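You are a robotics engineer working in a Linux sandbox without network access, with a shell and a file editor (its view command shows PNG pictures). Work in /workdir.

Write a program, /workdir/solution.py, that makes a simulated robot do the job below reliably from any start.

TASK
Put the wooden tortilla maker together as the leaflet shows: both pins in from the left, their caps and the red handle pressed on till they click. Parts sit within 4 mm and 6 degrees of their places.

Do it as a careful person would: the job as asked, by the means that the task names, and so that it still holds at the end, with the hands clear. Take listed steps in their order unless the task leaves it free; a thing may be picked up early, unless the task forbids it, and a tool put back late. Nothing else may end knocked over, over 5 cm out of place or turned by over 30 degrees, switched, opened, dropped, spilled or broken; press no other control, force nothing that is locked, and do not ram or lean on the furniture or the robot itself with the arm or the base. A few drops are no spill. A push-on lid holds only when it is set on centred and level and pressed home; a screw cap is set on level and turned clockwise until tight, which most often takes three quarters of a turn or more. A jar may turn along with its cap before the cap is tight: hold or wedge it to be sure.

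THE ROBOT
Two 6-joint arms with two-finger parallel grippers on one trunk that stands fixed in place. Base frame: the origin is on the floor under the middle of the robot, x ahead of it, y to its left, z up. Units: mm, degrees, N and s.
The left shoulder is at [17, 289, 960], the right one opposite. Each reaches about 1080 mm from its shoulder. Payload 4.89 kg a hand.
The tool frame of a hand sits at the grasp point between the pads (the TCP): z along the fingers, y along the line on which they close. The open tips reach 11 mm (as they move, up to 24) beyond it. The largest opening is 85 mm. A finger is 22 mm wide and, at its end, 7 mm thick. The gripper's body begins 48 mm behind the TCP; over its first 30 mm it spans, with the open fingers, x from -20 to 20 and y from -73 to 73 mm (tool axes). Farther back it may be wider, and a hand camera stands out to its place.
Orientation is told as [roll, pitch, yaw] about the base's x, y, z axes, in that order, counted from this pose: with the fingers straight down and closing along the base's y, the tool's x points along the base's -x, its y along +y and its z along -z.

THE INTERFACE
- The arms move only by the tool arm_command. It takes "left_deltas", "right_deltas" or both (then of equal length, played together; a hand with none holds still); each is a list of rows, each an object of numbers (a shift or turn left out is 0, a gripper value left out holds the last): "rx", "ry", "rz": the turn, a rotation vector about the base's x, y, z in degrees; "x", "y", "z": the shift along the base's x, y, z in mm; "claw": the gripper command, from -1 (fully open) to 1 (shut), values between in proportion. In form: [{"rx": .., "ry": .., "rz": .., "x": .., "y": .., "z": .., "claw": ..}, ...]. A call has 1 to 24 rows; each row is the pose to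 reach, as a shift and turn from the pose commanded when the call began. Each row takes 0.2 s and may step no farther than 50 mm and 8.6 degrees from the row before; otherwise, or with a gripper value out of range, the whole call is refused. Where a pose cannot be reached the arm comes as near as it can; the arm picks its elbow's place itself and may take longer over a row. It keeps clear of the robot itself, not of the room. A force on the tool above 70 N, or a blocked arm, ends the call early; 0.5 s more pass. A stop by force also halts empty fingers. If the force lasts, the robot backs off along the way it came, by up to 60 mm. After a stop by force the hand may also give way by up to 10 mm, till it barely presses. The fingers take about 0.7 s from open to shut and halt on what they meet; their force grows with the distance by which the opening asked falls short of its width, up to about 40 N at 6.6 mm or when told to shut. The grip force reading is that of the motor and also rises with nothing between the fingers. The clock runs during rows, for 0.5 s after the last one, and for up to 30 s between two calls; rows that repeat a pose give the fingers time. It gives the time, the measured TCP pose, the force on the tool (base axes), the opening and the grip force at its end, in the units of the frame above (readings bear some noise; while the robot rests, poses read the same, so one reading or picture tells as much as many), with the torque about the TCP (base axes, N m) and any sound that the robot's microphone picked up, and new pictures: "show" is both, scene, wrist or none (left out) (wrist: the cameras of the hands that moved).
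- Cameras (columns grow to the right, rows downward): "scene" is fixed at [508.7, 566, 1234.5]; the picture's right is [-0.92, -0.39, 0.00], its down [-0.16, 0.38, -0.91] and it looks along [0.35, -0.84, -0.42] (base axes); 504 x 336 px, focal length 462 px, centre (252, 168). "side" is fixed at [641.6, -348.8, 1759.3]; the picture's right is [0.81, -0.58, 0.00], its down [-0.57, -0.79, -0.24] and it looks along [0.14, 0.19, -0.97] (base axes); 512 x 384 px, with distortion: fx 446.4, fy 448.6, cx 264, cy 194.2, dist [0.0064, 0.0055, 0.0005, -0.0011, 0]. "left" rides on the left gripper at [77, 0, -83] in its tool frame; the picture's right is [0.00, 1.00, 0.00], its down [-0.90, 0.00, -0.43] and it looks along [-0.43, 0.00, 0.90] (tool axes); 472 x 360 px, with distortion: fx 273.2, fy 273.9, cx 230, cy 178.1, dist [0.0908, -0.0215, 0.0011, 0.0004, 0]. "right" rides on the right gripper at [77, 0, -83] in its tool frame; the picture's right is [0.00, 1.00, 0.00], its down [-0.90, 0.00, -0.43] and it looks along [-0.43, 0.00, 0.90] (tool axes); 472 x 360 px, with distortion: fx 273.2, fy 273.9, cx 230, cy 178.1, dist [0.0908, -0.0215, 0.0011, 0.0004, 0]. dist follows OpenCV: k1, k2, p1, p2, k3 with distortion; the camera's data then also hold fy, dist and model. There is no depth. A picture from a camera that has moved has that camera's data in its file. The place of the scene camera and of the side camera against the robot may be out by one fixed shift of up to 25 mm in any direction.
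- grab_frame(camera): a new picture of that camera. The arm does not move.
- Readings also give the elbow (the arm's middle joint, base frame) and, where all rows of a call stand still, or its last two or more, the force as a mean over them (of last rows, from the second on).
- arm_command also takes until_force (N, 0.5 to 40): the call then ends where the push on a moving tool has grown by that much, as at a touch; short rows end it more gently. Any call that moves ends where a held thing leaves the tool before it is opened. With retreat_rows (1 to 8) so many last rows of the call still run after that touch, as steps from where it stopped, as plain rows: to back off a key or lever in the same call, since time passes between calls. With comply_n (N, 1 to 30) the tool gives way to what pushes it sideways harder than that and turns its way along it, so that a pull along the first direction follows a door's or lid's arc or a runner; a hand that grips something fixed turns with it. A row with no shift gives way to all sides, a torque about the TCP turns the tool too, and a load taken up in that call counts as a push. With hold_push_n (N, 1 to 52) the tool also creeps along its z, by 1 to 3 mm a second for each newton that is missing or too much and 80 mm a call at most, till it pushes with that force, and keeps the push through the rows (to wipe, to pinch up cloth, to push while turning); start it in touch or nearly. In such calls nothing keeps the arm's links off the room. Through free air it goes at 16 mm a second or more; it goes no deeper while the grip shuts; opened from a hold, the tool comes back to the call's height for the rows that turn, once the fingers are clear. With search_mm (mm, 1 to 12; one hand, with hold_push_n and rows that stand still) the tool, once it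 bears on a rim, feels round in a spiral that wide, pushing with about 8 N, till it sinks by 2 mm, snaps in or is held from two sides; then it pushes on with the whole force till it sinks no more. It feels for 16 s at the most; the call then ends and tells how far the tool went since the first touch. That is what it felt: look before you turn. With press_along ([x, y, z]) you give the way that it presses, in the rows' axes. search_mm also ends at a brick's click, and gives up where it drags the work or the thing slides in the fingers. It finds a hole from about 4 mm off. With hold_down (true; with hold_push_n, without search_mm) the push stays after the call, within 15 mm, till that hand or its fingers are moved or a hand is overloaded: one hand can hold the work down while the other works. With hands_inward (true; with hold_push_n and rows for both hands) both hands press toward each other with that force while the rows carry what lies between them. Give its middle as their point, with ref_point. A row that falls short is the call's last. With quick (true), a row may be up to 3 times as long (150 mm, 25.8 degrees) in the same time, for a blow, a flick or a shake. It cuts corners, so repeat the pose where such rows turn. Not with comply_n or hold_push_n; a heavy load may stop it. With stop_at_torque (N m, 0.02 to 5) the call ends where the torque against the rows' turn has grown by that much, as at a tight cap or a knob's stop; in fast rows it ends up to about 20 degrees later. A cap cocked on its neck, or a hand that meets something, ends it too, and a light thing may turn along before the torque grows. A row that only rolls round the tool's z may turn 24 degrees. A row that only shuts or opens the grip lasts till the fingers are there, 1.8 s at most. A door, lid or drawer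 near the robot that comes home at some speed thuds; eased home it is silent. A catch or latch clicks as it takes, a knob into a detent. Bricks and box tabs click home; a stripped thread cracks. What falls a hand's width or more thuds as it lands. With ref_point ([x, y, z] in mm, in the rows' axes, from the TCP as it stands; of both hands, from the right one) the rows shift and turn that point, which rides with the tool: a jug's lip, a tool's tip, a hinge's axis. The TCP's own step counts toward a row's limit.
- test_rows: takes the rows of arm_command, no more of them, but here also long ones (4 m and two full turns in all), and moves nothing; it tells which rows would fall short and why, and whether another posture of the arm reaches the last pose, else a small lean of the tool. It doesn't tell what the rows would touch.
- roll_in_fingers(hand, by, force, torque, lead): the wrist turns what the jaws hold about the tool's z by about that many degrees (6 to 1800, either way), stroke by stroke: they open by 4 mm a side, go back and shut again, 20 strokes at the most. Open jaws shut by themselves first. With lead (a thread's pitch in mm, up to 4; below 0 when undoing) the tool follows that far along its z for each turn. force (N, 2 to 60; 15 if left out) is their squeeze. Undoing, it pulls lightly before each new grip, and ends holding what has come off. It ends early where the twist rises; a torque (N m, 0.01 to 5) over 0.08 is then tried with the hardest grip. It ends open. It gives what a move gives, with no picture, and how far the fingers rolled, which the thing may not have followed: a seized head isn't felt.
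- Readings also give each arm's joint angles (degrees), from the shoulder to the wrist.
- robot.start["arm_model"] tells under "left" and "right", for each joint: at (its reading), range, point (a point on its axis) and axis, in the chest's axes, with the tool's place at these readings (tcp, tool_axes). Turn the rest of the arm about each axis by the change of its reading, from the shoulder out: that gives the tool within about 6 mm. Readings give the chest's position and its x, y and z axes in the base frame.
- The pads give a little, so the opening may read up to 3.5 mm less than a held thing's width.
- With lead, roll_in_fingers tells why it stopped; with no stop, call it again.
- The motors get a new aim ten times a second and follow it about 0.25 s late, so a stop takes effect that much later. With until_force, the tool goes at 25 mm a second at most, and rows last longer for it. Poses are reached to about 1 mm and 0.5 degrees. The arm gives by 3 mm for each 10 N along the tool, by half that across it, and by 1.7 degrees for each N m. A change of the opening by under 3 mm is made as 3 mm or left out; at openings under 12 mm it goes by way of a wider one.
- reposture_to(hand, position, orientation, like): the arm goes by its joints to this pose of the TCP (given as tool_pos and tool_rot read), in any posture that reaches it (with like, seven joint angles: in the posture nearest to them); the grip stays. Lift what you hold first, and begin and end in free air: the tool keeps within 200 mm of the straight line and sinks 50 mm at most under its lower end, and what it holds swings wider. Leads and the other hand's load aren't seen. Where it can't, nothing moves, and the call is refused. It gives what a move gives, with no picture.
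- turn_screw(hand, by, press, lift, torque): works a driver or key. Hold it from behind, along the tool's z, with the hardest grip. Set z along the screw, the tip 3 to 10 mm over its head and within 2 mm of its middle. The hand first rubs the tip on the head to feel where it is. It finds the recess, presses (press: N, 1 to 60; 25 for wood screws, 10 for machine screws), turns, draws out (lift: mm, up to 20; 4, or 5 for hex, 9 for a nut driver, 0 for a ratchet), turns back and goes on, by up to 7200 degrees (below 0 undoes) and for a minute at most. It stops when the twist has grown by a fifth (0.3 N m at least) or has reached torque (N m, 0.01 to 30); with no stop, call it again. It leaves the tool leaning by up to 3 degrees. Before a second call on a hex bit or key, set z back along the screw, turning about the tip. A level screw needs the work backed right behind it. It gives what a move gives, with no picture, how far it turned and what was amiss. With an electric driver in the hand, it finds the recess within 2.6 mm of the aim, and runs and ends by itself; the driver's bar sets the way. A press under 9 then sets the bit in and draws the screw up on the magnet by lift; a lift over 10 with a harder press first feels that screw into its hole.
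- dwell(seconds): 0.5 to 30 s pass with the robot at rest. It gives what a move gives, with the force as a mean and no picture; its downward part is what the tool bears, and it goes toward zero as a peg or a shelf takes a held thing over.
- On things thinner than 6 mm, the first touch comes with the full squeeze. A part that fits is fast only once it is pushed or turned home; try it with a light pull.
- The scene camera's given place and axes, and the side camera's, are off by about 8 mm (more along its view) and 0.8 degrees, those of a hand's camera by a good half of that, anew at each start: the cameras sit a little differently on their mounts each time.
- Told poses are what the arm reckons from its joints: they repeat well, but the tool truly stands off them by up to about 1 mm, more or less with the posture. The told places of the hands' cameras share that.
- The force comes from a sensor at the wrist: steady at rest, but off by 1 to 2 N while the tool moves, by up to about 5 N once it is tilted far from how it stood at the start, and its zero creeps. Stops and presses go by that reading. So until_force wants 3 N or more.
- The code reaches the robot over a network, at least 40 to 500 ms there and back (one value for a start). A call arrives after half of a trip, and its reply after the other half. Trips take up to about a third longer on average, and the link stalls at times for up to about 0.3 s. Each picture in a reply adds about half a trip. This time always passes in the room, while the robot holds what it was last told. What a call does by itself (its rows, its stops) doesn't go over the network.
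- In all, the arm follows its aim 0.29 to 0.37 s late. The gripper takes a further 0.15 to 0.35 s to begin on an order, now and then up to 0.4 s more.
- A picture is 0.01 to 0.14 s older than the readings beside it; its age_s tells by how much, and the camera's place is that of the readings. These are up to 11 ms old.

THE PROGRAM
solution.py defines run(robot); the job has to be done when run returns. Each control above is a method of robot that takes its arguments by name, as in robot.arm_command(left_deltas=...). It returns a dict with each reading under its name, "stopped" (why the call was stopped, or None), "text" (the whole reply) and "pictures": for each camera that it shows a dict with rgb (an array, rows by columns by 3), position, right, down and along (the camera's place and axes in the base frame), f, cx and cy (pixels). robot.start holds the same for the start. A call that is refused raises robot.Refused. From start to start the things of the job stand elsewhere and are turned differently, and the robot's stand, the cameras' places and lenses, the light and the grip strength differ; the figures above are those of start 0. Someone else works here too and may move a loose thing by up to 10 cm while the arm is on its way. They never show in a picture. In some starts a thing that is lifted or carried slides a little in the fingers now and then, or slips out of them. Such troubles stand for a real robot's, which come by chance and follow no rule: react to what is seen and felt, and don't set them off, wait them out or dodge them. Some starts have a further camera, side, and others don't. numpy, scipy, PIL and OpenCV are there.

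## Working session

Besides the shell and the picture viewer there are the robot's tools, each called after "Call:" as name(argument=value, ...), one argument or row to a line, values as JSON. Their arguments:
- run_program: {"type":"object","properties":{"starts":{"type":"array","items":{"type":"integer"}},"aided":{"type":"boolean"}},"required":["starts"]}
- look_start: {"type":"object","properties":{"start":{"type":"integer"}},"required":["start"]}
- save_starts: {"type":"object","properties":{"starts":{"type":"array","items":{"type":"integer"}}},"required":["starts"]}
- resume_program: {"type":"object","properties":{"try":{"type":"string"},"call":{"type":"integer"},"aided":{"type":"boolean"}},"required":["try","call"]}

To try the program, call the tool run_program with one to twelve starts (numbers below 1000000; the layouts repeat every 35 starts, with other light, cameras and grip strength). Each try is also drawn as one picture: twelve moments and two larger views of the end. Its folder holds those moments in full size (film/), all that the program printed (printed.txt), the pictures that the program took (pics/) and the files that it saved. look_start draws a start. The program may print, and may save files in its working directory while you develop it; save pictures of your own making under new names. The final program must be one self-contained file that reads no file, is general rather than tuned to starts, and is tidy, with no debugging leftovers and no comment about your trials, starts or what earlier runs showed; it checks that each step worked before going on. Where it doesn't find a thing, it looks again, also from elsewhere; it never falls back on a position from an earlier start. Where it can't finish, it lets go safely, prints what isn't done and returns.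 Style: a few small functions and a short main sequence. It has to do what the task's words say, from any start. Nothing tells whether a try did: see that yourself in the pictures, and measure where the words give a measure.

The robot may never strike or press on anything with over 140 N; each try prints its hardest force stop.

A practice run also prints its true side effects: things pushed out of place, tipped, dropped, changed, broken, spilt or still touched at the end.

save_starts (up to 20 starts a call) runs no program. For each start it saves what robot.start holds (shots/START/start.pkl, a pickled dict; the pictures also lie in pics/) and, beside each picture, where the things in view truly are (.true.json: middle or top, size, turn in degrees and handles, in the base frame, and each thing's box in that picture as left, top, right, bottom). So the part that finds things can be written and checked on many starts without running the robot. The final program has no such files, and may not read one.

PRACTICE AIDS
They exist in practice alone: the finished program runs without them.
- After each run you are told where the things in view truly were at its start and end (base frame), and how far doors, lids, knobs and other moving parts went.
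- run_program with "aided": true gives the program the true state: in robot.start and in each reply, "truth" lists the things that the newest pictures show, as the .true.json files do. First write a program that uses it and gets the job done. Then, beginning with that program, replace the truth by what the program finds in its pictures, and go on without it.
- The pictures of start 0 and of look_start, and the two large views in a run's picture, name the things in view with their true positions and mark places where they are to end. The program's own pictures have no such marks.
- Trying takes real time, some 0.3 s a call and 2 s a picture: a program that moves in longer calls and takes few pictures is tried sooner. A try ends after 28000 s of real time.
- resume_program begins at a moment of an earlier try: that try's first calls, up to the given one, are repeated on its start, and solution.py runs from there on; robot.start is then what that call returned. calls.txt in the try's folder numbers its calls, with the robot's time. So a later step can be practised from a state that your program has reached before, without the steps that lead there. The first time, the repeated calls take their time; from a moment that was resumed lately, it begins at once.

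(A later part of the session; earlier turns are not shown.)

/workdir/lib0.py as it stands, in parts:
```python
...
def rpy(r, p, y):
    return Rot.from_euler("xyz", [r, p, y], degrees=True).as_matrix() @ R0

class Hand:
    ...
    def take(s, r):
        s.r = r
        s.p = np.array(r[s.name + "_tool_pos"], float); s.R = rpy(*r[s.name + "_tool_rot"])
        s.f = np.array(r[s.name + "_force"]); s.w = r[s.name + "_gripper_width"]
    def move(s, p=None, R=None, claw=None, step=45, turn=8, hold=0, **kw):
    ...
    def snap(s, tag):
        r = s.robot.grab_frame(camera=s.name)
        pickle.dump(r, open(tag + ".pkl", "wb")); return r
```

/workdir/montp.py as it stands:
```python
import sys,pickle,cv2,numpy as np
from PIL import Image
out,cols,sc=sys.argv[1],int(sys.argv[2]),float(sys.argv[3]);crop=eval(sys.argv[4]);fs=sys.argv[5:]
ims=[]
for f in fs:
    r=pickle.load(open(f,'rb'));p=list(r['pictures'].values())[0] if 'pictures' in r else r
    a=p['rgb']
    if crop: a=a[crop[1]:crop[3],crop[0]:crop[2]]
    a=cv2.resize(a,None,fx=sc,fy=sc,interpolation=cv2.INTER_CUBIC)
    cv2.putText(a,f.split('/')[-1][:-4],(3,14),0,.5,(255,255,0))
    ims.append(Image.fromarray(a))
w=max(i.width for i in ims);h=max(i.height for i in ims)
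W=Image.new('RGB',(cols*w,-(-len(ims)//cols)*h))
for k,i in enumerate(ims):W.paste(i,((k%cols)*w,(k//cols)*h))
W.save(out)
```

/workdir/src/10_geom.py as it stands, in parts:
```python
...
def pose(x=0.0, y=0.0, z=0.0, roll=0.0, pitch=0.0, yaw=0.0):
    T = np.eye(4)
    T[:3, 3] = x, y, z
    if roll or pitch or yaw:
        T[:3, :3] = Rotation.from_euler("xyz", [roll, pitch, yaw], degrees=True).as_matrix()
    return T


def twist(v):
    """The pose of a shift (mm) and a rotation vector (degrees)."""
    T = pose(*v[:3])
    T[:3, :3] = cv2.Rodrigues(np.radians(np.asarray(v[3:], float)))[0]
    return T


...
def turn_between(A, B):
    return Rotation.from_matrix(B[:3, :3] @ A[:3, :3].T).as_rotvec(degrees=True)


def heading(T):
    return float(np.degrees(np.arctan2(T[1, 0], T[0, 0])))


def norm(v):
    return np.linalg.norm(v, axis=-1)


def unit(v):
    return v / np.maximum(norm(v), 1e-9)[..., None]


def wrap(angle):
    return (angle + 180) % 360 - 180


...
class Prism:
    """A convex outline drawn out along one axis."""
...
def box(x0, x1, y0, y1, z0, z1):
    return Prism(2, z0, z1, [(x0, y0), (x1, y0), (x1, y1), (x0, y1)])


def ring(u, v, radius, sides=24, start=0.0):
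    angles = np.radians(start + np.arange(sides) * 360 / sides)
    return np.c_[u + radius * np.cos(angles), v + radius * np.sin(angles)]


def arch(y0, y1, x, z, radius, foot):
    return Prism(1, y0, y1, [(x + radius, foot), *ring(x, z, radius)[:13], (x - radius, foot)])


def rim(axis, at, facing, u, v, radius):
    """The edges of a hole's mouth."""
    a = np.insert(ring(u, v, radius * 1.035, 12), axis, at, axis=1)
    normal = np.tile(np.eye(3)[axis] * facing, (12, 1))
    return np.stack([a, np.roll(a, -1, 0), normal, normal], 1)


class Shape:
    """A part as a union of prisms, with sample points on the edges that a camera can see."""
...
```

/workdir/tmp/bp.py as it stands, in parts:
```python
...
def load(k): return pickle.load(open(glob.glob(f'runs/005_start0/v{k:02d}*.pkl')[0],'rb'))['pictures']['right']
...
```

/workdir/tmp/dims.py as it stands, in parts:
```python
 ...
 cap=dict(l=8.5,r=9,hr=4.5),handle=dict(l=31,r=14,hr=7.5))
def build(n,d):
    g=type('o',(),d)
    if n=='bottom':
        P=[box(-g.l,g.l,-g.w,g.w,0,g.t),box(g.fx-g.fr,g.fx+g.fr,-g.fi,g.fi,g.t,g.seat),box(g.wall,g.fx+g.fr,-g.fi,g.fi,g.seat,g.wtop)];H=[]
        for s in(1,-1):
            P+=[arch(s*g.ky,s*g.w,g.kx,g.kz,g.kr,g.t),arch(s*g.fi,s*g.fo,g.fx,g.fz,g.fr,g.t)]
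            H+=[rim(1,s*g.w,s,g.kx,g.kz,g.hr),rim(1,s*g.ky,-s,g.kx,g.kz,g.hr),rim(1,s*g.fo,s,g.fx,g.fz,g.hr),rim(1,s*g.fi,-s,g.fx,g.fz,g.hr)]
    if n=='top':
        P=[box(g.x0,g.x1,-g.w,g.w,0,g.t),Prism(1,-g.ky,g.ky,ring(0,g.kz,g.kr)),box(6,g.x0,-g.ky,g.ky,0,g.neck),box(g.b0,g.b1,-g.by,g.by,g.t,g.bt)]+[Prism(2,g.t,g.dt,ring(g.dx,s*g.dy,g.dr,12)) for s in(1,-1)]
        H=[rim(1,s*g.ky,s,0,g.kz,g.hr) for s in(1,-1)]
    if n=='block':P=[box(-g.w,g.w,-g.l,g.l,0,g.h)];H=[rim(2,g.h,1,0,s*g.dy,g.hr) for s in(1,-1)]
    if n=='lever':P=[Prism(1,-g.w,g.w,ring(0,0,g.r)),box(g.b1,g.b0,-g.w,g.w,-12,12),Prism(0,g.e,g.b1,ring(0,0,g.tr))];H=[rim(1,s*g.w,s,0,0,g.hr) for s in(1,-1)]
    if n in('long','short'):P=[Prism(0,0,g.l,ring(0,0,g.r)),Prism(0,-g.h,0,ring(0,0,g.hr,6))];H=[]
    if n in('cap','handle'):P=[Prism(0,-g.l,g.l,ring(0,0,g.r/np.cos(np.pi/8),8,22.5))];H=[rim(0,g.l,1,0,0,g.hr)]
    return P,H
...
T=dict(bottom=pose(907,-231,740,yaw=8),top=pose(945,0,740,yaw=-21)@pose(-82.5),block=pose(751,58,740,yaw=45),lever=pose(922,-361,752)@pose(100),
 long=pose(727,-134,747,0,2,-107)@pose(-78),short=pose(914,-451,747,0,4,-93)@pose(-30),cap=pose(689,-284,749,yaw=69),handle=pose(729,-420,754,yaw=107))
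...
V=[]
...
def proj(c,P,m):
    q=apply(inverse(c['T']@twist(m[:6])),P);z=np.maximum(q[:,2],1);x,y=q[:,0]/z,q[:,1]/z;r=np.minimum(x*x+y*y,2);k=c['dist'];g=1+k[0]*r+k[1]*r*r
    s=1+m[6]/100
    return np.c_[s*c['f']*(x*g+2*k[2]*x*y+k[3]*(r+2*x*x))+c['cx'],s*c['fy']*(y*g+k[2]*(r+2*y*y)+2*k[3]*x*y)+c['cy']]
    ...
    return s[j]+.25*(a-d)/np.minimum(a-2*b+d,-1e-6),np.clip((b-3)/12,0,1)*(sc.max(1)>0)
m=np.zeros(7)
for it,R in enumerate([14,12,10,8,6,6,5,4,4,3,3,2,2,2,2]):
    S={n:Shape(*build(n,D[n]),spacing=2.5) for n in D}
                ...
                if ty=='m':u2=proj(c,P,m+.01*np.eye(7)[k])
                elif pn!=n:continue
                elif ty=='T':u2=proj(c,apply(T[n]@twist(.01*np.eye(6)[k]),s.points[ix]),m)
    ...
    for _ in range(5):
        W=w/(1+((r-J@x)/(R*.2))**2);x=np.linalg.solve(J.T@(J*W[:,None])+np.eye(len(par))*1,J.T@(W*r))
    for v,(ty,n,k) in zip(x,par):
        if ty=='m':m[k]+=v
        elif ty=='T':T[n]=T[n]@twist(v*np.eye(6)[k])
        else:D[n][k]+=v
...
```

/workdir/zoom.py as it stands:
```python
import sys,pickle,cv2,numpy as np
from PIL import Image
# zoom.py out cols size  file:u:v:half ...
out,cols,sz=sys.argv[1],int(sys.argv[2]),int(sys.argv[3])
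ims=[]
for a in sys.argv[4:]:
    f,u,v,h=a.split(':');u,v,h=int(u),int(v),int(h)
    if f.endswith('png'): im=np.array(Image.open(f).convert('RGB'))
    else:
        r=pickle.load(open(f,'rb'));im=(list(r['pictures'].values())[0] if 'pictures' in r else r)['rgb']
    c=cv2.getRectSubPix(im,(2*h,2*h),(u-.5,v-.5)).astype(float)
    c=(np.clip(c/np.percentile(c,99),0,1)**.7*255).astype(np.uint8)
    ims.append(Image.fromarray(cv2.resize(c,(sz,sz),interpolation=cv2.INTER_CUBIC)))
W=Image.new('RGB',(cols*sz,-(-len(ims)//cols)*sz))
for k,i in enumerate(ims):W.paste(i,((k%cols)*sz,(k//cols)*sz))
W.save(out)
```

View /workdir/tmp/a.png

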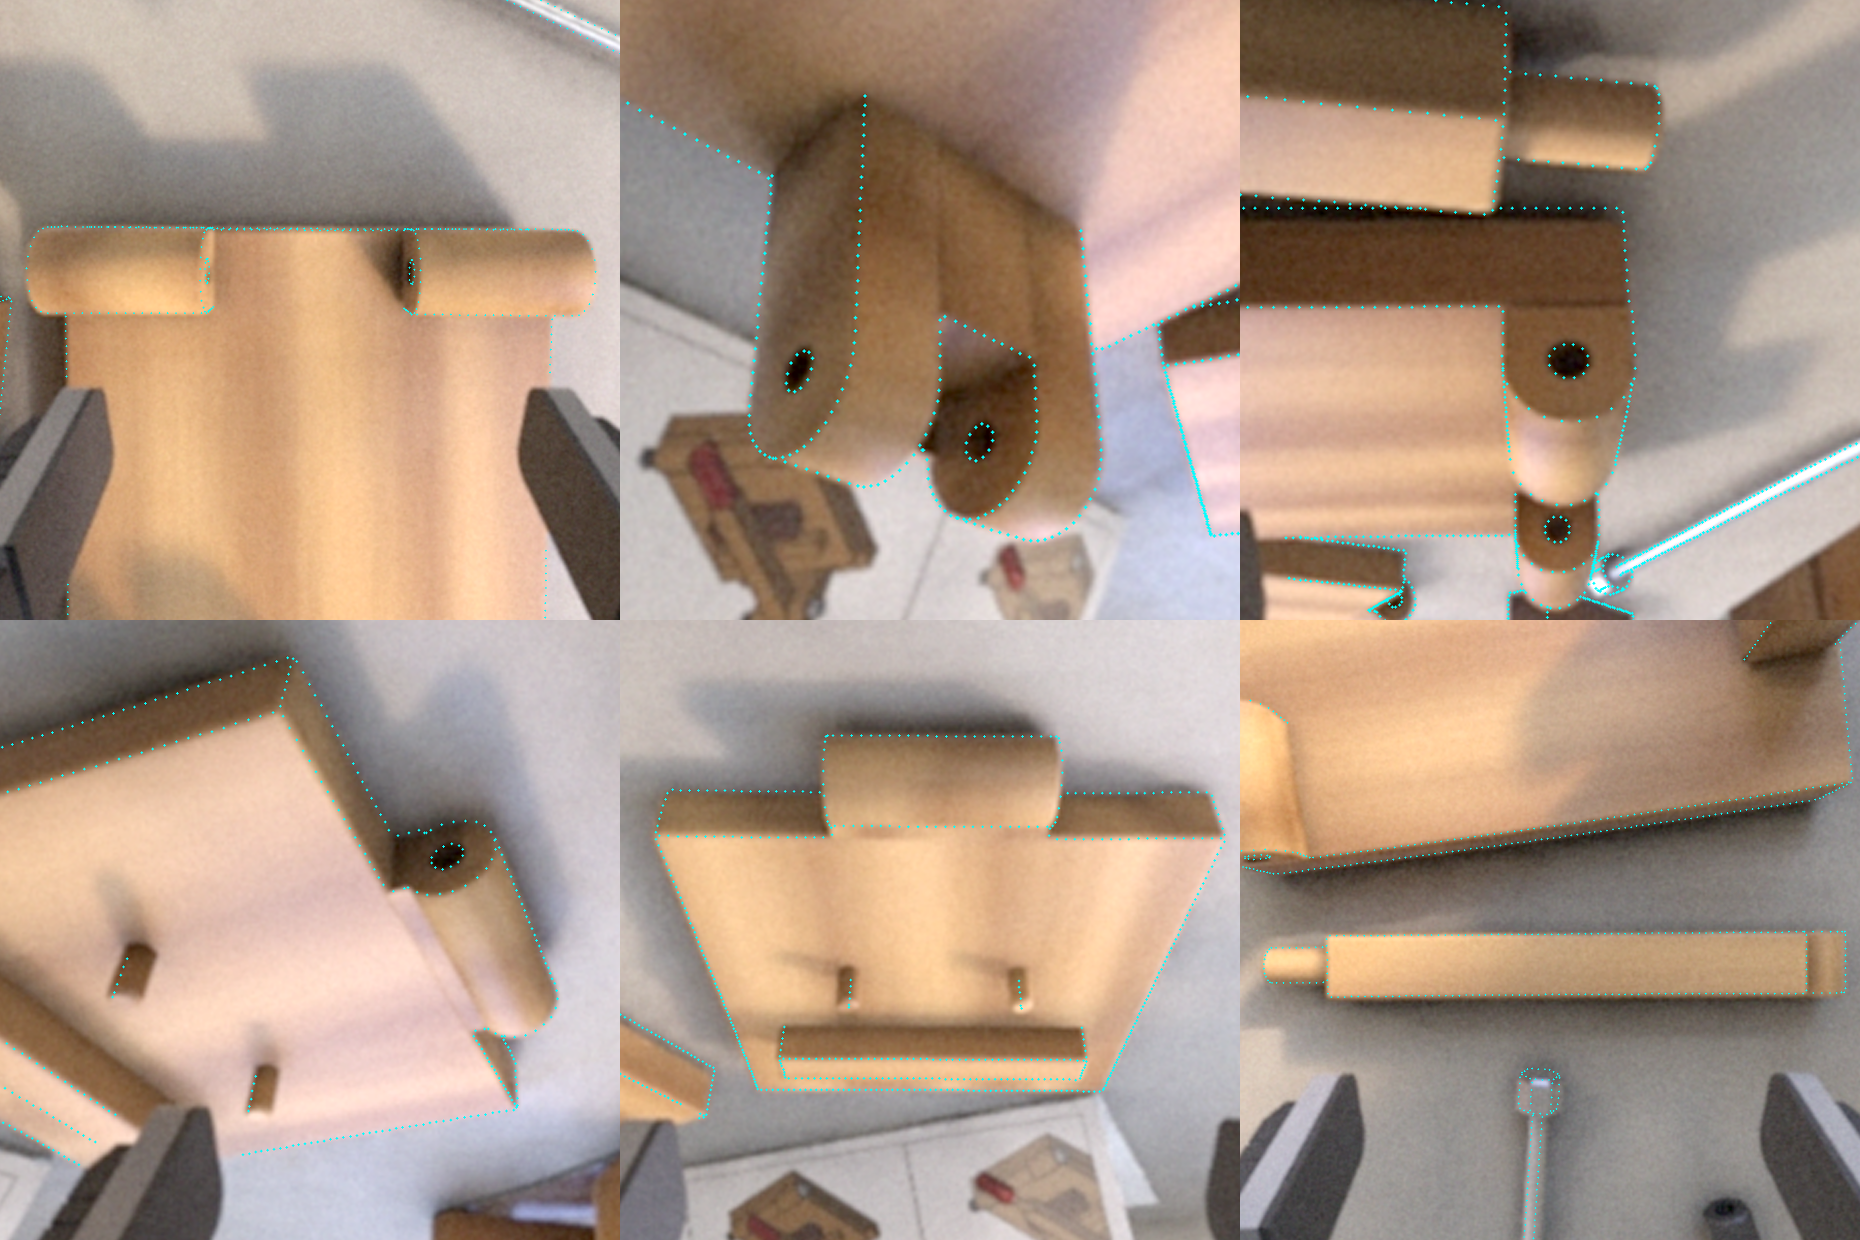

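```bash
cd /workdir
cat lib0.py > solution.py; cat >> solution.py <<'E'
def brief(r, n):
    print(" | ".join(l for l in r["text"].split("\n") if not l.startswith(("chest", "right" if n == "left" else "left")) and "joint" not in l[:14] and "elbow" not in l))
def run(robot):
    L, Rh = Hand(robot, "left"), Hand(robot, "right")
    L.move([620, 60, 950], rpy(0, 0, 0))
    Rh.move([620, -170, 1060], rpy(0, -60, 90))
    for i, c in enumerate((-1, 0.5, 1)):
        L.move(claw=c, hold=2); Rh.snap("ga%d" % i); L.snap("own%d" % i); print(c, L.w)
    L.move(R=rpy(0, 0, -90))
    for i, c in enumerate((-1, -0.5, 0, 0.5, 0.8, 1)):
        r = L.move(claw=c); print(c, L.w, r["time_s"]); Rh.snap("gb%d" % i); L.snap("owb%d" % i)
    L.move([550, 300, 1100], rpy(0, 0, 0))
    Rh.move([800, -520, 900], rpy(0, 0, 0), claw=1)
    for c in (1, 0.5, -1):
        Rh.move([800, -520, 775], claw=c, hold=4)
        brief(Rh.move([800, -520, 745], step=1.5, until_force=3), "right")
        brief(robot.arm_command(right_deltas=[{}] * 3), "right")
        for k in range(3):
            r = robot.arm_command(right_deltas=[{"z": 0.7}] * 3); brief(r, "right")
        r = robot.arm_command(right_deltas=[{"z": 10}]); Rh.take(r); Rh.cp = Rh.p; brief(r, "right")
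E
```

```text
(no output)
```

Call:
run_program(
  starts=[0],
  aided=true,
)

```text
start 0: the program ran to its end; ended at 76 s after 53 calls; force stops 0; side effects: none; picture: runs/006_start0/film.png
truly, at the start (base frame, mm): bottom board middle [907.0, -231.0, 788.0], turned -82.0 degrees; top board middle [945.0, 0.0, 757.0], turned -111.0 degrees; pressure block middle [751.0, 58.0, 751.0], turned -45.0 degrees; wooden lever middle [922.0, -361.0, 752.0], turned -90.0 degrees; long pin middle [727.0, -134.0, 747.0], turned 73.0 degrees; short pin middle [914.0, -451.0, 747.0], turned 87.0 degrees; pin cap middle [689.0, -284.0, 749.0], turned 159.0 degrees; pin cap middle [993.0, -467.0, 749.0], turned -175.0 degrees; lever handle middle [729.0, -420.0, 754.0], turned -163.0 degrees; red tape gun middle [866.0, 214.0, 769.0], turned 10.0 degrees
truly, at the end (base frame, mm): bottom board middle [907.0, -231.0, 788.0], turned -82.0 degrees; top board middle [945.0, 0.0, 757.0], turned -111.0 degrees; pressure block middle [751.0, 58.0, 751.0], turned -45.0 degrees; wooden lever middle [922.0, -361.0, 752.0], turned -90.0 degrees; long pin middle [727.0, -134.0, 747.0], turned 73.0 degrees; short pin middle [914.0, -451.0, 747.0], turned 87.0 degrees; pin cap middle [689.0, -284.0, 749.0], turned 159.0 degrees; pin cap middle [993.0, -467.0, 749.0], turned -175.0 degrees; lever handle middle [729.0, -420.0, 754.0], turned -163.0 degrees; brown carton right bottom flap middle [746.0, 405.0, 744.0], turned to -0.0 degrees (shut 90.0, open 0.0); brown carton back bottom flap middle [742.0, 443.0, 751.0], turned to 0.0 degrees (shut 90.0, open 0.0)
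truly, parts that move: brown carton right bottom flap turns from 90 (shut) to 0 (open) degrees: -0 at the start, -0 to -0 on the way, -0 at the end; brown carton back bottom flap turns from 90 (shut) to 0 (open) degrees: 0 at the start, 0 to 0 on the way, 0 at the end
force: 0.1
time_s: 59.2 | right_tool_pos: [800.7, -519.5, 764.9] | right_tool_rot: [-0.2, 0.0, -0.2] | right_force: [-0.3, 0.1, -0.2] | right_mean force: [-0.23, 0.18, -0.1] | right_ft_torque: [-0.01, -0.06, 0.03] | right_gripper_width: 20.7 | right_grip_force: 0.0
time_s: 60.7 | right_tool_pos: [800.7, -519.6, 765.9] | right_tool_rot: [-0.2, 0.0, -0.2] | right_force: [-0.4, 0.0, -0.1] | right_mean force: [-0.29, 0.1, -0.22] | right_ft_torque: [0.01, -0.05, 0.02] | right_gripper_width: 20.7 | right_grip_force: 0.2
time_s: 61.8 | right_tool_pos: [800.6, -519.7, 775.7] | right_tool_rot: [-0.2, 0.0, -0.2] | right_force: [-0.1, 0.1, -0.5] | right_ft_torque: [-0.02, 0.0, 0.0] | right_gripper_width: 20.7 | right_grip_force: 0.1
stopped stopped in row 19 (right hand): the force on the tool changed by as much as was asked; the commanded pose now lies on the row's line, as far along as the tool got
time_s: 69.1 | right_tool_pos: [799.4, -520.0, 750.8] | right_tool_rot: [-0.1, 0.0, -0.2] | right_force: [0.1, 0.0, 0.9] | right_ft_torque: [0.03, 0.02, 0.04] | right_gripper_width: 84.7 | right_grip_force: 0.6 | stopped in row 19 (right hand): the force on the tool changed by as much as was asked; the commanded pose now lies on the row's line, as far along as the tool got
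time_s: 70.5 | right_tool_pos: [799.4, -519.9, 750.9] | right_tool_rot: [-0.1, 0.0, -0.2] | right_force: [0.2, 0.3, 0.5] | right_mean force: [0.18, 0.05, 0.54] | right_ft_torque: [-0.01, 0.04, 0.03] | right_gripper_width: 84.7 | right_grip_force: 0.5
time_s: 72.0 | right_tool_pos: [799.4, -519.9, 750.9] | right_tool_rot: [-0.1, 0.0, -0.2] | right_force: [0.1, 0.1, 0.5] | right_mean force: [0.14, 0.15, 0.51] | right_ft_torque: [0.01, 0.02, 0.04] | right_gripper_width: 84.7 | right_grip_force: 0.1
time_s: 73.5 | right_tool_pos: [799.5, -520.0, 751.9] | right_tool_rot: [-0.2, 0.0, -0.2] | right_force: [0.1, 0.0, -0.1] | right_mean force: [0.03, 0.19, -0.13] | right_ft_torque: [-0.01, 0.01, 0.02] | right_gripper_width: 84.7 | right_grip_force: 0.0
time_s: 75.0 | right_tool_pos: [799.5, -520.1, 752.9] | right_tool_rot: [-0.2, 0.0, -0.2] | right_force: [0.3, 0.1, -0.4] | right_mean force: [0.27, 0.17, -0.35] | right_ft_torque: [-0.03, 0.03, 0.02] | right_gripper_width: 84.7 | right_grip_force: 0.0
time_s: 76.1 | right_tool_pos: [799.5, -520.0, 762.9] | right_tool_rot: [-0.2, 0.0, -0.2] | right_force: [-0.2, -0.2, -0.4] | right_ft_torque: [0.02, -0.03, 0.0] | right_gripper_width: 84.7 | right_grip_force: 0.1
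```

```bash
cd /workdir; d=runs/006_start0; sed 's/right_//g' $d/printed.txt | cut -c1-170 | head -20; python3 montp.py tmp/a.png 4 1 None $d/ga0.pkl $d/ga2.pkl $d/gb0.pkl $d/gb5.pkl $d/owb0.pkl $d/owb2.pkl $d/owb3.pkl $d/owb4.pkl
```

```text
-1 85.1
0.5 21.1
1 0.0
-1 85.1 18.3
-0.5 64.4 20.6
0 42.5 22.8
0.5 21.1 25.1
0.8 8.9 27.4
1 0.0 29.7
stopped stopped in row 10 (right hand): the force on the tool changed by as much as was asked; the commanded pose now lies on the row's line, as far along as the tool got
time_s: 42.6 | tool_pos: [799.9, -520.2, 763.8] | tool_rot: [-0.2, 0.0, -0.2] | force: [0.1, 0.1, 0.6] | ft_torque: [0.01, 0.05, 0.02] | gripper_width: 0.0 | grip_force: 
time_s: 44.1 | tool_pos: [799.9, -520.2, 763.8] | tool_rot: [-0.2, 0.0, -0.2] | force: [0.2, 0.0, 0.1] | mean force: [0.2, 0.08, 0.34] | ft_torque: [0.0, 0.03, 0.03] | gr
time_s: 45.5 | tool_pos: [799.9, -520.2, 763.8] | tool_rot: [-0.2, 0.0, -0.2] | force: [0.3, 0.0, 0.2] | mean force: [0.22, 0.07, 0.31] | ft_torque: [0.0, 0.04, 0.02] | g
time_s: 47.0 | tool_pos: [799.9, -520.2, 764.7] | tool_rot: [-0.2, 0.0, -0.2] | force: [-0.2, 0.0, 0.0] | mean force: [-0.2, -0.04, -0.07] | ft_torque: [-0.01, -0.02, 0.0
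time_s: 48.5 | tool_pos: [799.8, -520.0, 765.7] | tool_rot: [-0.2, 0.0, -0.2] | force: [-0.1, 0.2, -0.1] | mean force: [-0.08, -0.05, 0.01] | ft_torque: [-0.03, 0.0, 0.02
time_s: 49.6 | tool_pos: [799.7, -520.3, 775.3] | tool_rot: [-0.2, 0.0, -0.2] | force: [-0.4, 0.1, -0.7] | ft_torque: [-0.02, -0.05, 0.01] | gripper_width: 0.0 | grip_for
stopped stopped in row 11 (right hand): the force on the tool changed by as much as was asked; the commanded pose now lies on the row's line, as far along as the tool got
time_s: 54.8 | tool_pos: [800.6, -519.6, 763.8] | tool_rot: [-0.1, 0.0, -0.2] | force: [-0.2, -0.2, 0.5] | ft_torque: [0.02, 0.01, 0.04] | gripper_width: 20.7 | grip_forc
time_s: 56.3 | tool_pos: [800.6, -519.6, 763.8] | tool_rot: [-0.2, 0.0, -0.2] | force: [-0.1, 0.2, 0.0] | mean force: [0.01, 0.11, -0.08] | ft_torque: [-0.04, 0.0, 0.04] 
time_s: 57.7 | tool_pos: [800.6, -519.6, 763.8] | tool_rot: [-0.2, 0.0, -0.2] | force: [0.1, 0.0, -0.3] | mean force: [0.02, 0.12, -0.12] | ft_torque: [-0.01, 0.01, 0.03]
```

View /workdir/tmp/a.png

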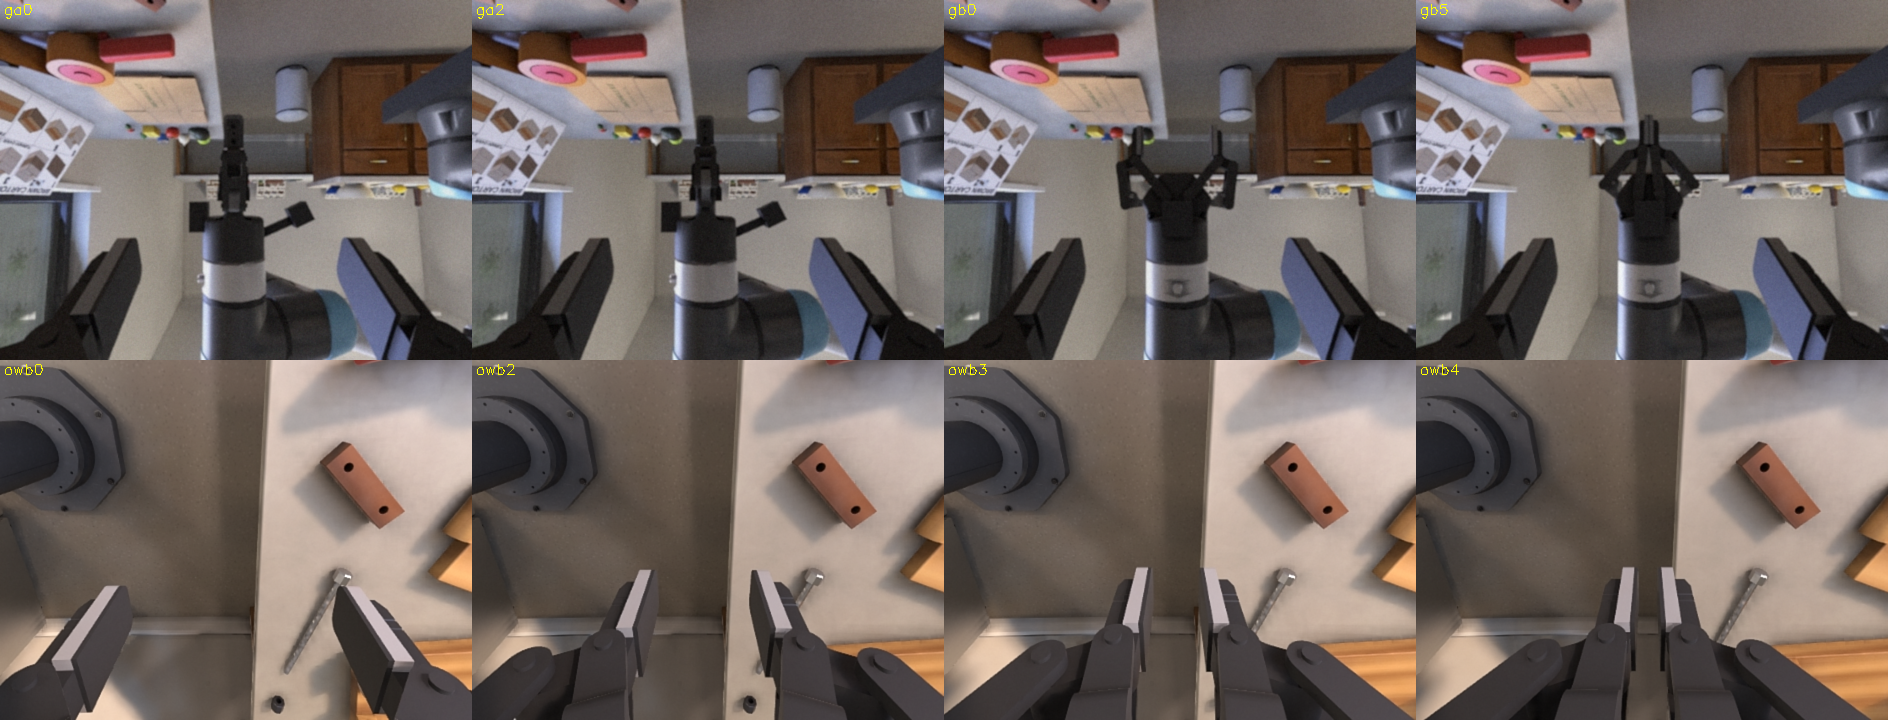

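```bash
cd /workdir; python3 - <<'E'
s=open('tmp/dims.py').read()
a=s.index('D=dict(');b=s.index('def build')
s=s[:a]+'''D=dict(
 bottom=dict(b=6,t=25,kx=-100,kz=37,kr=13,ky=31.5,fx=94,fz=79,fr=16,fi=12.8,fo=32,seat=67,wall=107,wtop=77,hr=4.5,w=80,kw=80,l=113),
 top=dict(x0=14.5,x1=177,w=80,t=19,kz=12,kr=12,ky=30.5,neck=19,dx=80,dy=30,dr=4,dt=34,b0=117,b1=133,by=60,bt=35,hr=4.5),
 block=dict(l=46,w=14,h=23,dy=30,hr=4.5),
 lever=dict(r=12,w=12,h=12,ew=12,b0=-7,b1=-186,e=-212,tr=7,hr=4.5),
 long=dict(l=172,h=14,r=4,hr=9),short=dict(l=76,h=14,r=4,hr=9),
 cap=dict(l=8.5,r=9,hr=4.3),handle=dict(l=31,r=14,hr=7.2))
'''+s[b:]
s=s.replace("-g.w,g.w,0,g.t),box(g.fx","-g.w,g.w,g.b,g.t),box(g.fx").replace("arch(s*g.ky,s*g.w","arch(s*g.ky,s*g.kw").replace("H+=[rim(1,s*g.w,s,g.kx","H+=[rim(1,s*g.kw,s,g.kx")
s=s.replace("Prism(1,-g.w,g.w,ring(0,0,g.r)),box(g.b1,g.b0,-g.w,g.w,-12,12)","Prism(1,-g.ew,g.ew,ring(0,0,g.r)),box(g.b1,g.b0,-g.w,g.w,-g.h,g.h)")
s=s.replace("m=np.zeros(7)","m=np.array([-3.8,-2.7,-1.4,.11,.02,.1,0])").replace("[14,12,10,8,6,6,5,4,4,3,3,2,2,2,2]","[3,3,3,3,3,2.5,2,2,2,2,2,2]")
s=s.replace("    dE={","    par+=[('V',v,i) for v in range(len(V)) for i in range(3)]\n    dE={").replace("                elif pn!=n:continue","                elif ty=='V' and pn==vi:u2=proj(c,P-.01*np.eye(3)[k],m)\n                elif pn!=n:continue")
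s=s.replace("        elif ty=='T':T[n]=","        elif ty=='V':V[n]['T'][k,3]+=v\n        elif ty=='T':T[n]=")
s=s.replace("np.eye(len(par))*1,J.T@(W*r))","np.diag([20 if p[0]=='V' else 1 for p in par]),J.T@(W*r)-np.array([20*(V[p[1]]['T'][p[2],3]-V[p[1]]['position'][p[2]]) if p[0]=='V' else 0 for p in par]))")
s+="print(np.array([c['T'][:3,3]-c['position'] for c in V]).round(1).T)\n"
open('tmp/dims.py','w').write(s)
E
python3 tmp/dims.py 2.2; python3 zoom.py tmp/a.png 4 400 tmp/ov00.png:712:555:90 tmp/ov01.png:708:550:90 tmp/ov02.png:712:555:90 tmp/ov07.png:235:605:100 tmp/ov03.png:712:530:170 tmp/ov04.png:712:540:170 tmp/ov05.png:712:555:200 tmp/ov09.png:722:555:300
```

```text
2 0.25890817679464817 [-3.91 -2.77 -1.65  0.09  0.05  0.09  0.16]
[0.32, 0.25, 0.25, 0.22, 0.22, 0.16, 0.24, 0.25, 0.16, 0.36, 0.36, 0.37, 0.21, 0.28, 0.26, 0.22, 0.28, 0.29, 0.44, 0.34, 0.3, 0.22, 0.13, 0.17, 0.17, 0.24, 0.18]
bottom {'b': 3.7, 't': 25.0, 'kx': -99.6, 'kz': 37.1, 'kr': 13.0, 'ky': 31.3, 'fx': 94.2, 'fz': 79.5, 'fr': 15.9, 'fi': 12.8, 'fo': 31.8, 'seat': 67.3, 'wall': 109.9, 'wtop': 76.3, 'hr': 4.4, 'w': 79.1, 'kw': 79.8, 'l': 112.2} [ 0.2 -0.2  0. ] [ 0.   0.  -0.3]
top {'x0': 14.4, 'x1': 175.8, 'w': 78.8, 't': 19.0, 'kz': 12.0, 'kr': 11.8, 'ky': 30.0, 'neck': 19.1, 'dx': 80.0, 'dy': 30.1, 'dr': 4.1, 'dt': 33.7, 'b0': 117.2, 'b1': 133.1, 'by': 60.0, 'bt': 34.4, 'hr': 4.4} [-0.2  1.2  0. ] [ 0.   0.  -0.5]
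block {'l': 45.9, 'w': 13.7, 'h': 23.3, 'dy': 29.9, 'hr': 4.6} [ 0.5 -0.1  0. ] [ 0.   0.  -0.4]
lever {'r': 11.4, 'w': 11.2, 'h': 11.6, 'ew': 11.6, 'b0': -7.4, 'b1': -185.2, 'e': -211.1, 'tr': 6.9, 'hr': 4.3} [0.4 0.9 0. ] [0.  0.  0.4]
long {'l': 171.4, 'h': 13.4, 'r': 1.8, 'hr': 9.0} [-1.9 -0.1 -0.2] [-0.  -0.6 -0.7]
short {'l': 74.8, 'h': 13.3, 'r': 3.0, 'hr': 7.6} [-2.   0.1  1.6] [-1.6 -0.7 -0.3]
cap {'l': 7.2, 'r': 9.1, 'hr': 4.1} [ 0.6 -0.4  0. ] [ 0.   0.  12.9]
handle {'l': 29.8, 'r': 14.0, 'hr': 7.0} [ 0.8 -0.5  0. ] [0.  0.  0.8]
[[ 0.1 -0.  -0.3  0.1 -0.2 -0.2  0.1 -0.1 -0.2 -0.   0.2  0.   0.1 -0.2
   0.   0.1 -0.   0.1  0.1  0.  -0.1  0.1  0.1  0.2 -0.2  0.3 -0.1]
 [-0.1  0.  -0.   0.  -0.1 -0.1 -0.2  0.   0.2 -0.1  0.4  0.   0.2  0.1
  -0.2  0.   0.1 -0.2 -0.1  0.2  0.1  0.  -0.2  0.2 -0.1 -0.  -0.1]
 [ 0.1 -0.1 -0.   0.1 -0.2 -0.   0.  -0.2  0.  -0.1 -0.  -0.   0.1  0.
   0.1 -0.1  0.2 -0.1  0.   0.1 -0.1  0.1  0.1  0.1  0.2  0.1  0.2]]
```

View /workdir/tmp/a.png

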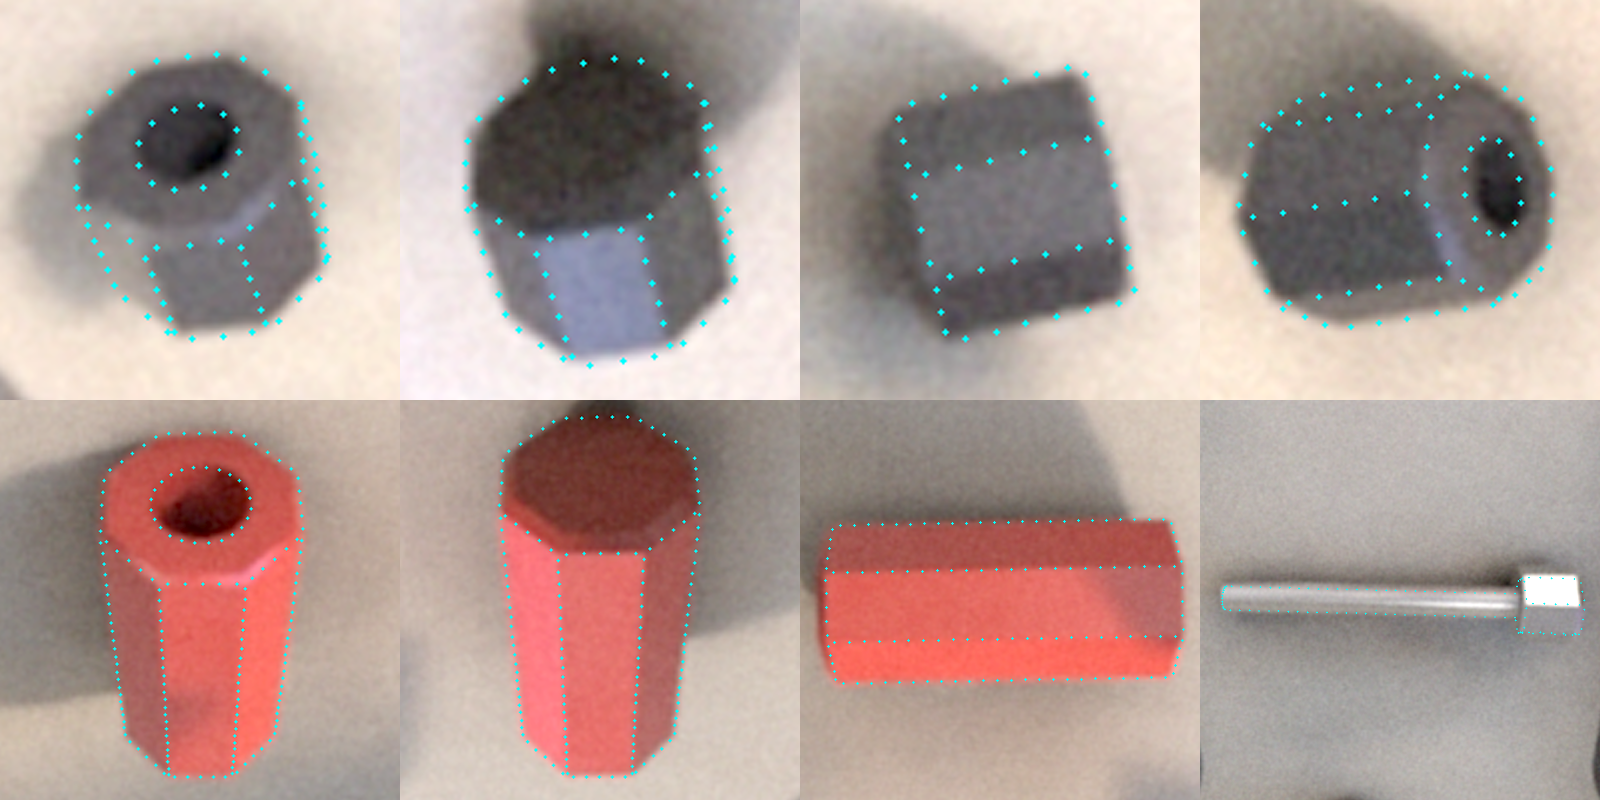

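```bash
cd /workdir; cat > src/20_parts.py <<'E'


# ---------------------------------------------------------------- the kit
# Boards, block and lever: x runs from the hinge to the fork, y to the left, z up.
# Pins, caps and handle: x is the way in which they are pushed on.

TABLE = 740.0
HINGE_X, HINGE_Z, BOARD_Y = -100.0, 37.0, 80.0
FORK_X, FORK_Z, FORK_Y = 94.0, 79.2, 32.0
PIN_LENGTH = {"long pin": 172.0, "short pin": 76.0}
HEAD = 14.0


def bottom_board():
    prisms = [box(-112.3, 112.3, -79.2, 79.2, 4, 25), box(78, 110, -12.8, 12.8, 25, 67.2), box(107, 110, -12.8, 12.8, 67.2, 76.5)]
    rims = []
    for s in (1, -1):
        for x, z, radius, inner, outer in ((HINGE_X, HINGE_Z, 13, 31.3, 79.8), (FORK_X, FORK_Z, 16, 12.8, 31.8)):
            prisms.append(arch(s * inner, s * outer, x, z, radius, 25))
            rims += [rim(1, s * outer, s, x, z, 4.4), rim(1, s * inner, -s, x, z, 4.4)]
    return Shape(prisms, rims)


def top_board():
    prisms = [box(14.5, 176, -79, 79, 0, 19), Prism(1, -30, 30, ring(0, 12, 11.9)), box(6, 14.5, -30, 30, 0, 19), box(117, 133, -60, 60, 19, 34.5)]
    prisms += [Prism(2, 19, 33.7, ring(80, y, 4.1, 12)) for y in (30, -30)]
    return Shape(prisms, [rim(1, s * 30, s, 0, 12, 4.4) for s in (1, -1)])


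def lever():
    prisms = [Prism(1, -11.6, 11.6, ring(0, 0, 11.6)), box(-185.3, -7.4, -11.3, 11.3, -11.6, 11.6), Prism(0, -211, -185.3, ring(0, 0, 6.9))]
    return Shape(prisms, [rim(1, s * 11.6, s, 0, 0, 4.3) for s in (1, -1)])


def pin(length):
    return Shape([Prism(0, 0, length - 2, ring(0, 0, 4, 16)), Prism(0, -HEAD, 0, ring(0, 0, 8.7, 16))], spacing=3)


def socket(half_length, radius, bore):
    outline = ring(0, 0, radius / np.cos(np.pi / 8), 8, 22.5)
    return Shape([Prism(0, -half_length, half_length, outline)], [rim(0, half_length + 1, 1, 0, 0, bore)], spacing=radius / 5)


SHAPES = {
    "bottom board": bottom_board(), "top board": top_board(), "lever": lever(),
    "block": Shape([box(-13.8, 13.8, -45.9, 45.9, 0, 23)], [rim(2, 23, 1, 0, y, 4.6) for y in (30, -30)], spacing=3),
    "long pin": pin(PIN_LENGTH["long pin"]), "short pin": pin(PIN_LENGTH["short pin"]),
    "cap": socket(7.4, 9, 4.1), "handle": socket(29.9, 14, 7),
}
E
cat > src/30_arm.py <<'E'


# ---------------------------------------------------------------- the arms

DOWN = np.diag([-1.0, 1.0, -1.0, 1.0])
UP = np.array([0.0, 0.0, 1.0])


def fingertip(width):
    """How far the fingers reach beyond the TCP at an opening."""
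    return np.sqrt(57 ** 2 - (width / 2 - 6.3) ** 2) - 33


def leaning(T):
    """Splits a tool pose's turn into its lean from straight down (a rotation vector) and its yaw."""
    z = T[:3, 2]
    lean = unit(np.cross(-UP, z)) * np.degrees(np.arccos(np.clip(-z[2], -1, 1)))
    return lean, heading(twist(np.r_[0, 0, 0, -lean]) @ T @ DOWN)


def shifted(T, by):
    return pose(*by) @ T


class Arm:
    """Kinematics and commands of one arm."""

    def __init__(self, robot, side, readings):
        self.robot, self.side, self.readings = robot, side, readings
        model = robot.start["arm_model"][side]
        points, axes = np.array(model["point"]), np.array(model["axis"])
        self.base = points[0] + robot.start["chest position"]
        self.offset = (points[6] - points[0]) @ axes[1]
        self.links = norm(np.cross(points[3] - points[1], axes[1])), norm(np.cross(points[4] - points[3], axes[1]))
        self.wrist = norm(np.cross(points[6] - points[5], axes[6]))
        self.tool = norm(np.cross(model["tcp"] - points[5], axes[5]))

    @property
    def T(self):
        return pose(*self.readings[self.side + "_tool_pos"], *self.readings[self.side + "_tool_rot"]) @ DOWN

    @property
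    def width(self):
        return self.readings[self.side + "_gripper_width"]

    @property
    def force(self):
        return np.array(self.readings.get(self.side + "_mean force", self.readings[self.side + "_force"]))

    def bearing(self, T):
        """The direction in which the arm's plane points, in radians."""
        d = T[:3, 3] - self.tool * T[:3, 2] - self.base
        return np.arctan2(d[1], d[0]) - np.arcsin(np.clip(self.offset / np.hypot(d[0], d[1]), -1, 1))

    def wrist_points(self, T):
        bearing = self.bearing(T)
        across = np.array([-np.sin(bearing), np.cos(bearing), 0])
        last = T[:3, 3] - self.tool * T[:3, 2]
        middle = last - self.wrist * unit(np.cross(T[:3, 2], across))
        return last, middle, middle - self.offset * across

    def slack(self, T):
        """By how many mm the arm could stretch farther at this pose; negative where it cannot take it."""
        last, middle, first = self.wrist_points(T)
        forward = unit(last - middle)
        if forward @ T[:3, 0] > np.cos(np.radians(12)) or abs(unit(middle - first) @ T[:3, 2]) > 0.92 or forward[2] > 0.95:
            return -1.0
        return sum(self.links) - 12 - norm(first - self.base)

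    def line(self, A, B, step, turn):
        """Poses from A to B on which the last joint does not pass its end."""
        ends = []
        for T in (A, B):
            lean, yaw = leaning(T)
            bearing = np.degrees(self.bearing(T))
            ends.append(np.r_[T[:3, 3], lean, bearing + wrap(yaw - bearing)])
        change = ends[1] - ends[0]
        count = int(max(norm(change[:3]) / step, (norm(change[3:6]) + abs(change[6])) / turn)) + 1
        stops = ends[0] + np.outer(np.arange(1, count + 1) / count, change)
        return [twist(v[:6]) @ pose(yaw=v[6]) @ DOWN for v in stops]

    def rows(self, poses, start):
        keys = "x", "y", "z", "rx", "ry", "rz"
        return [dict(zip(keys, map(float, np.r_[T[:3, 3] - start[:3, 3], turn_between(start, T)]))) for T in poses]

    def command(self, rows, **options):
        reply = self.robot.arm_command(**{self.side + "_deltas": rows}, **options)
        self.readings.clear()
        self.readings.update(reply)
        return reply

    def follow(self, poses, **options):
        """Runs through the poses; tells whether it got to the last one."""
        start = self.T
        for i in range(0, len(poses), 24):
            batch = poses[i:i + 24]
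            if self.command(self.rows(batch, start), **options)["stopped"] or norm(self.T[:3, 3] - batch[-1][:3, 3]) > 6:
                return False
            start = batch[-1]
        return True

    def move(self, T, step=40, turn=8, **options):
        return self.follow(self.line(self.T, T, step, turn), **options)

    def open_to(self, width):
        self.command([{"claw": float(np.clip(1 - width / 42.5, -1, 1))}])
E
cat src/10* src/20* src/30* > solution.py; cat >> solution.py <<'E'
import pickle
SURVEY = {"right": [(640,-560,1030,-12,-20),(860,-520,990,0,25),(860,-330,990,5,-30),(640,-330,1030,-12,0),(790,-150,1000,0,30)],
          "left": [(620,-110,1030,-12,-25),(790,10,1000,-5,-40),(660,100,1030,-8,20)]}
def run(robot):
    rd = dict(robot.start); out = []
    A = {s: Arm(robot, s, rd) for s in ("left", "right")}
    A["left"].move(pose(560, 300, 1050) @ DOWN)
    for s in ("right", "left"):
        for x, y, z, p, yaw in SURVEY[s]:
            T = pose(x, y, z, 0, p, yaw) @ DOWN
            ok = A[s].move(T)
            if not ok: print(s, x, y, A[s].slack(T), rd["text"][-400:])
            r = robot.grab_frame(camera=s)
            out.append((s, r["pictures"][s], {k: v for k, v in rd.items() if k != "pictures"}, r.get("truth")))
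        A[s].move(pose(560, 300 if s == "left" else -520, 1050) @ DOWN)
    pickle.dump(out, open("survey.pkl", "wb"))
E
python3 -c "
import solution as S,pickle
class R: start=pickle.load(open('shots/0/start.pkl','rb'))
for s in S.SURVEY:
    a=S.Arm(R,s,dict(R.start));print(a.offset,a.links,a.wrist,a.tool,[round(a.slack(S.pose(x,y,z,0,p,w)@S.DOWN)) for x,y,z,p,w in S.SURVEY[s]])
print({k:len(v.points) for k,v in S.SHAPES.items()})
"
```

```text
133.9828 (np.float64(425.024612608262), np.float64(392.02911708890196)) 100.0158935376493 242.10677809509173 [287, 59, 41, 295, 81]
-134.03287999999998 (np.float64(425.0245406175968), np.float64(391.9185670839939)) 100.02775513694239 242.12816994289778 [128, 48, 184]
{'bottom board': 1144, 'top board': 848, 'lever': 558, 'block': 216, 'long pin': 1040, 'short pin': 528, 'cap': 140, 'handle': 244}
```

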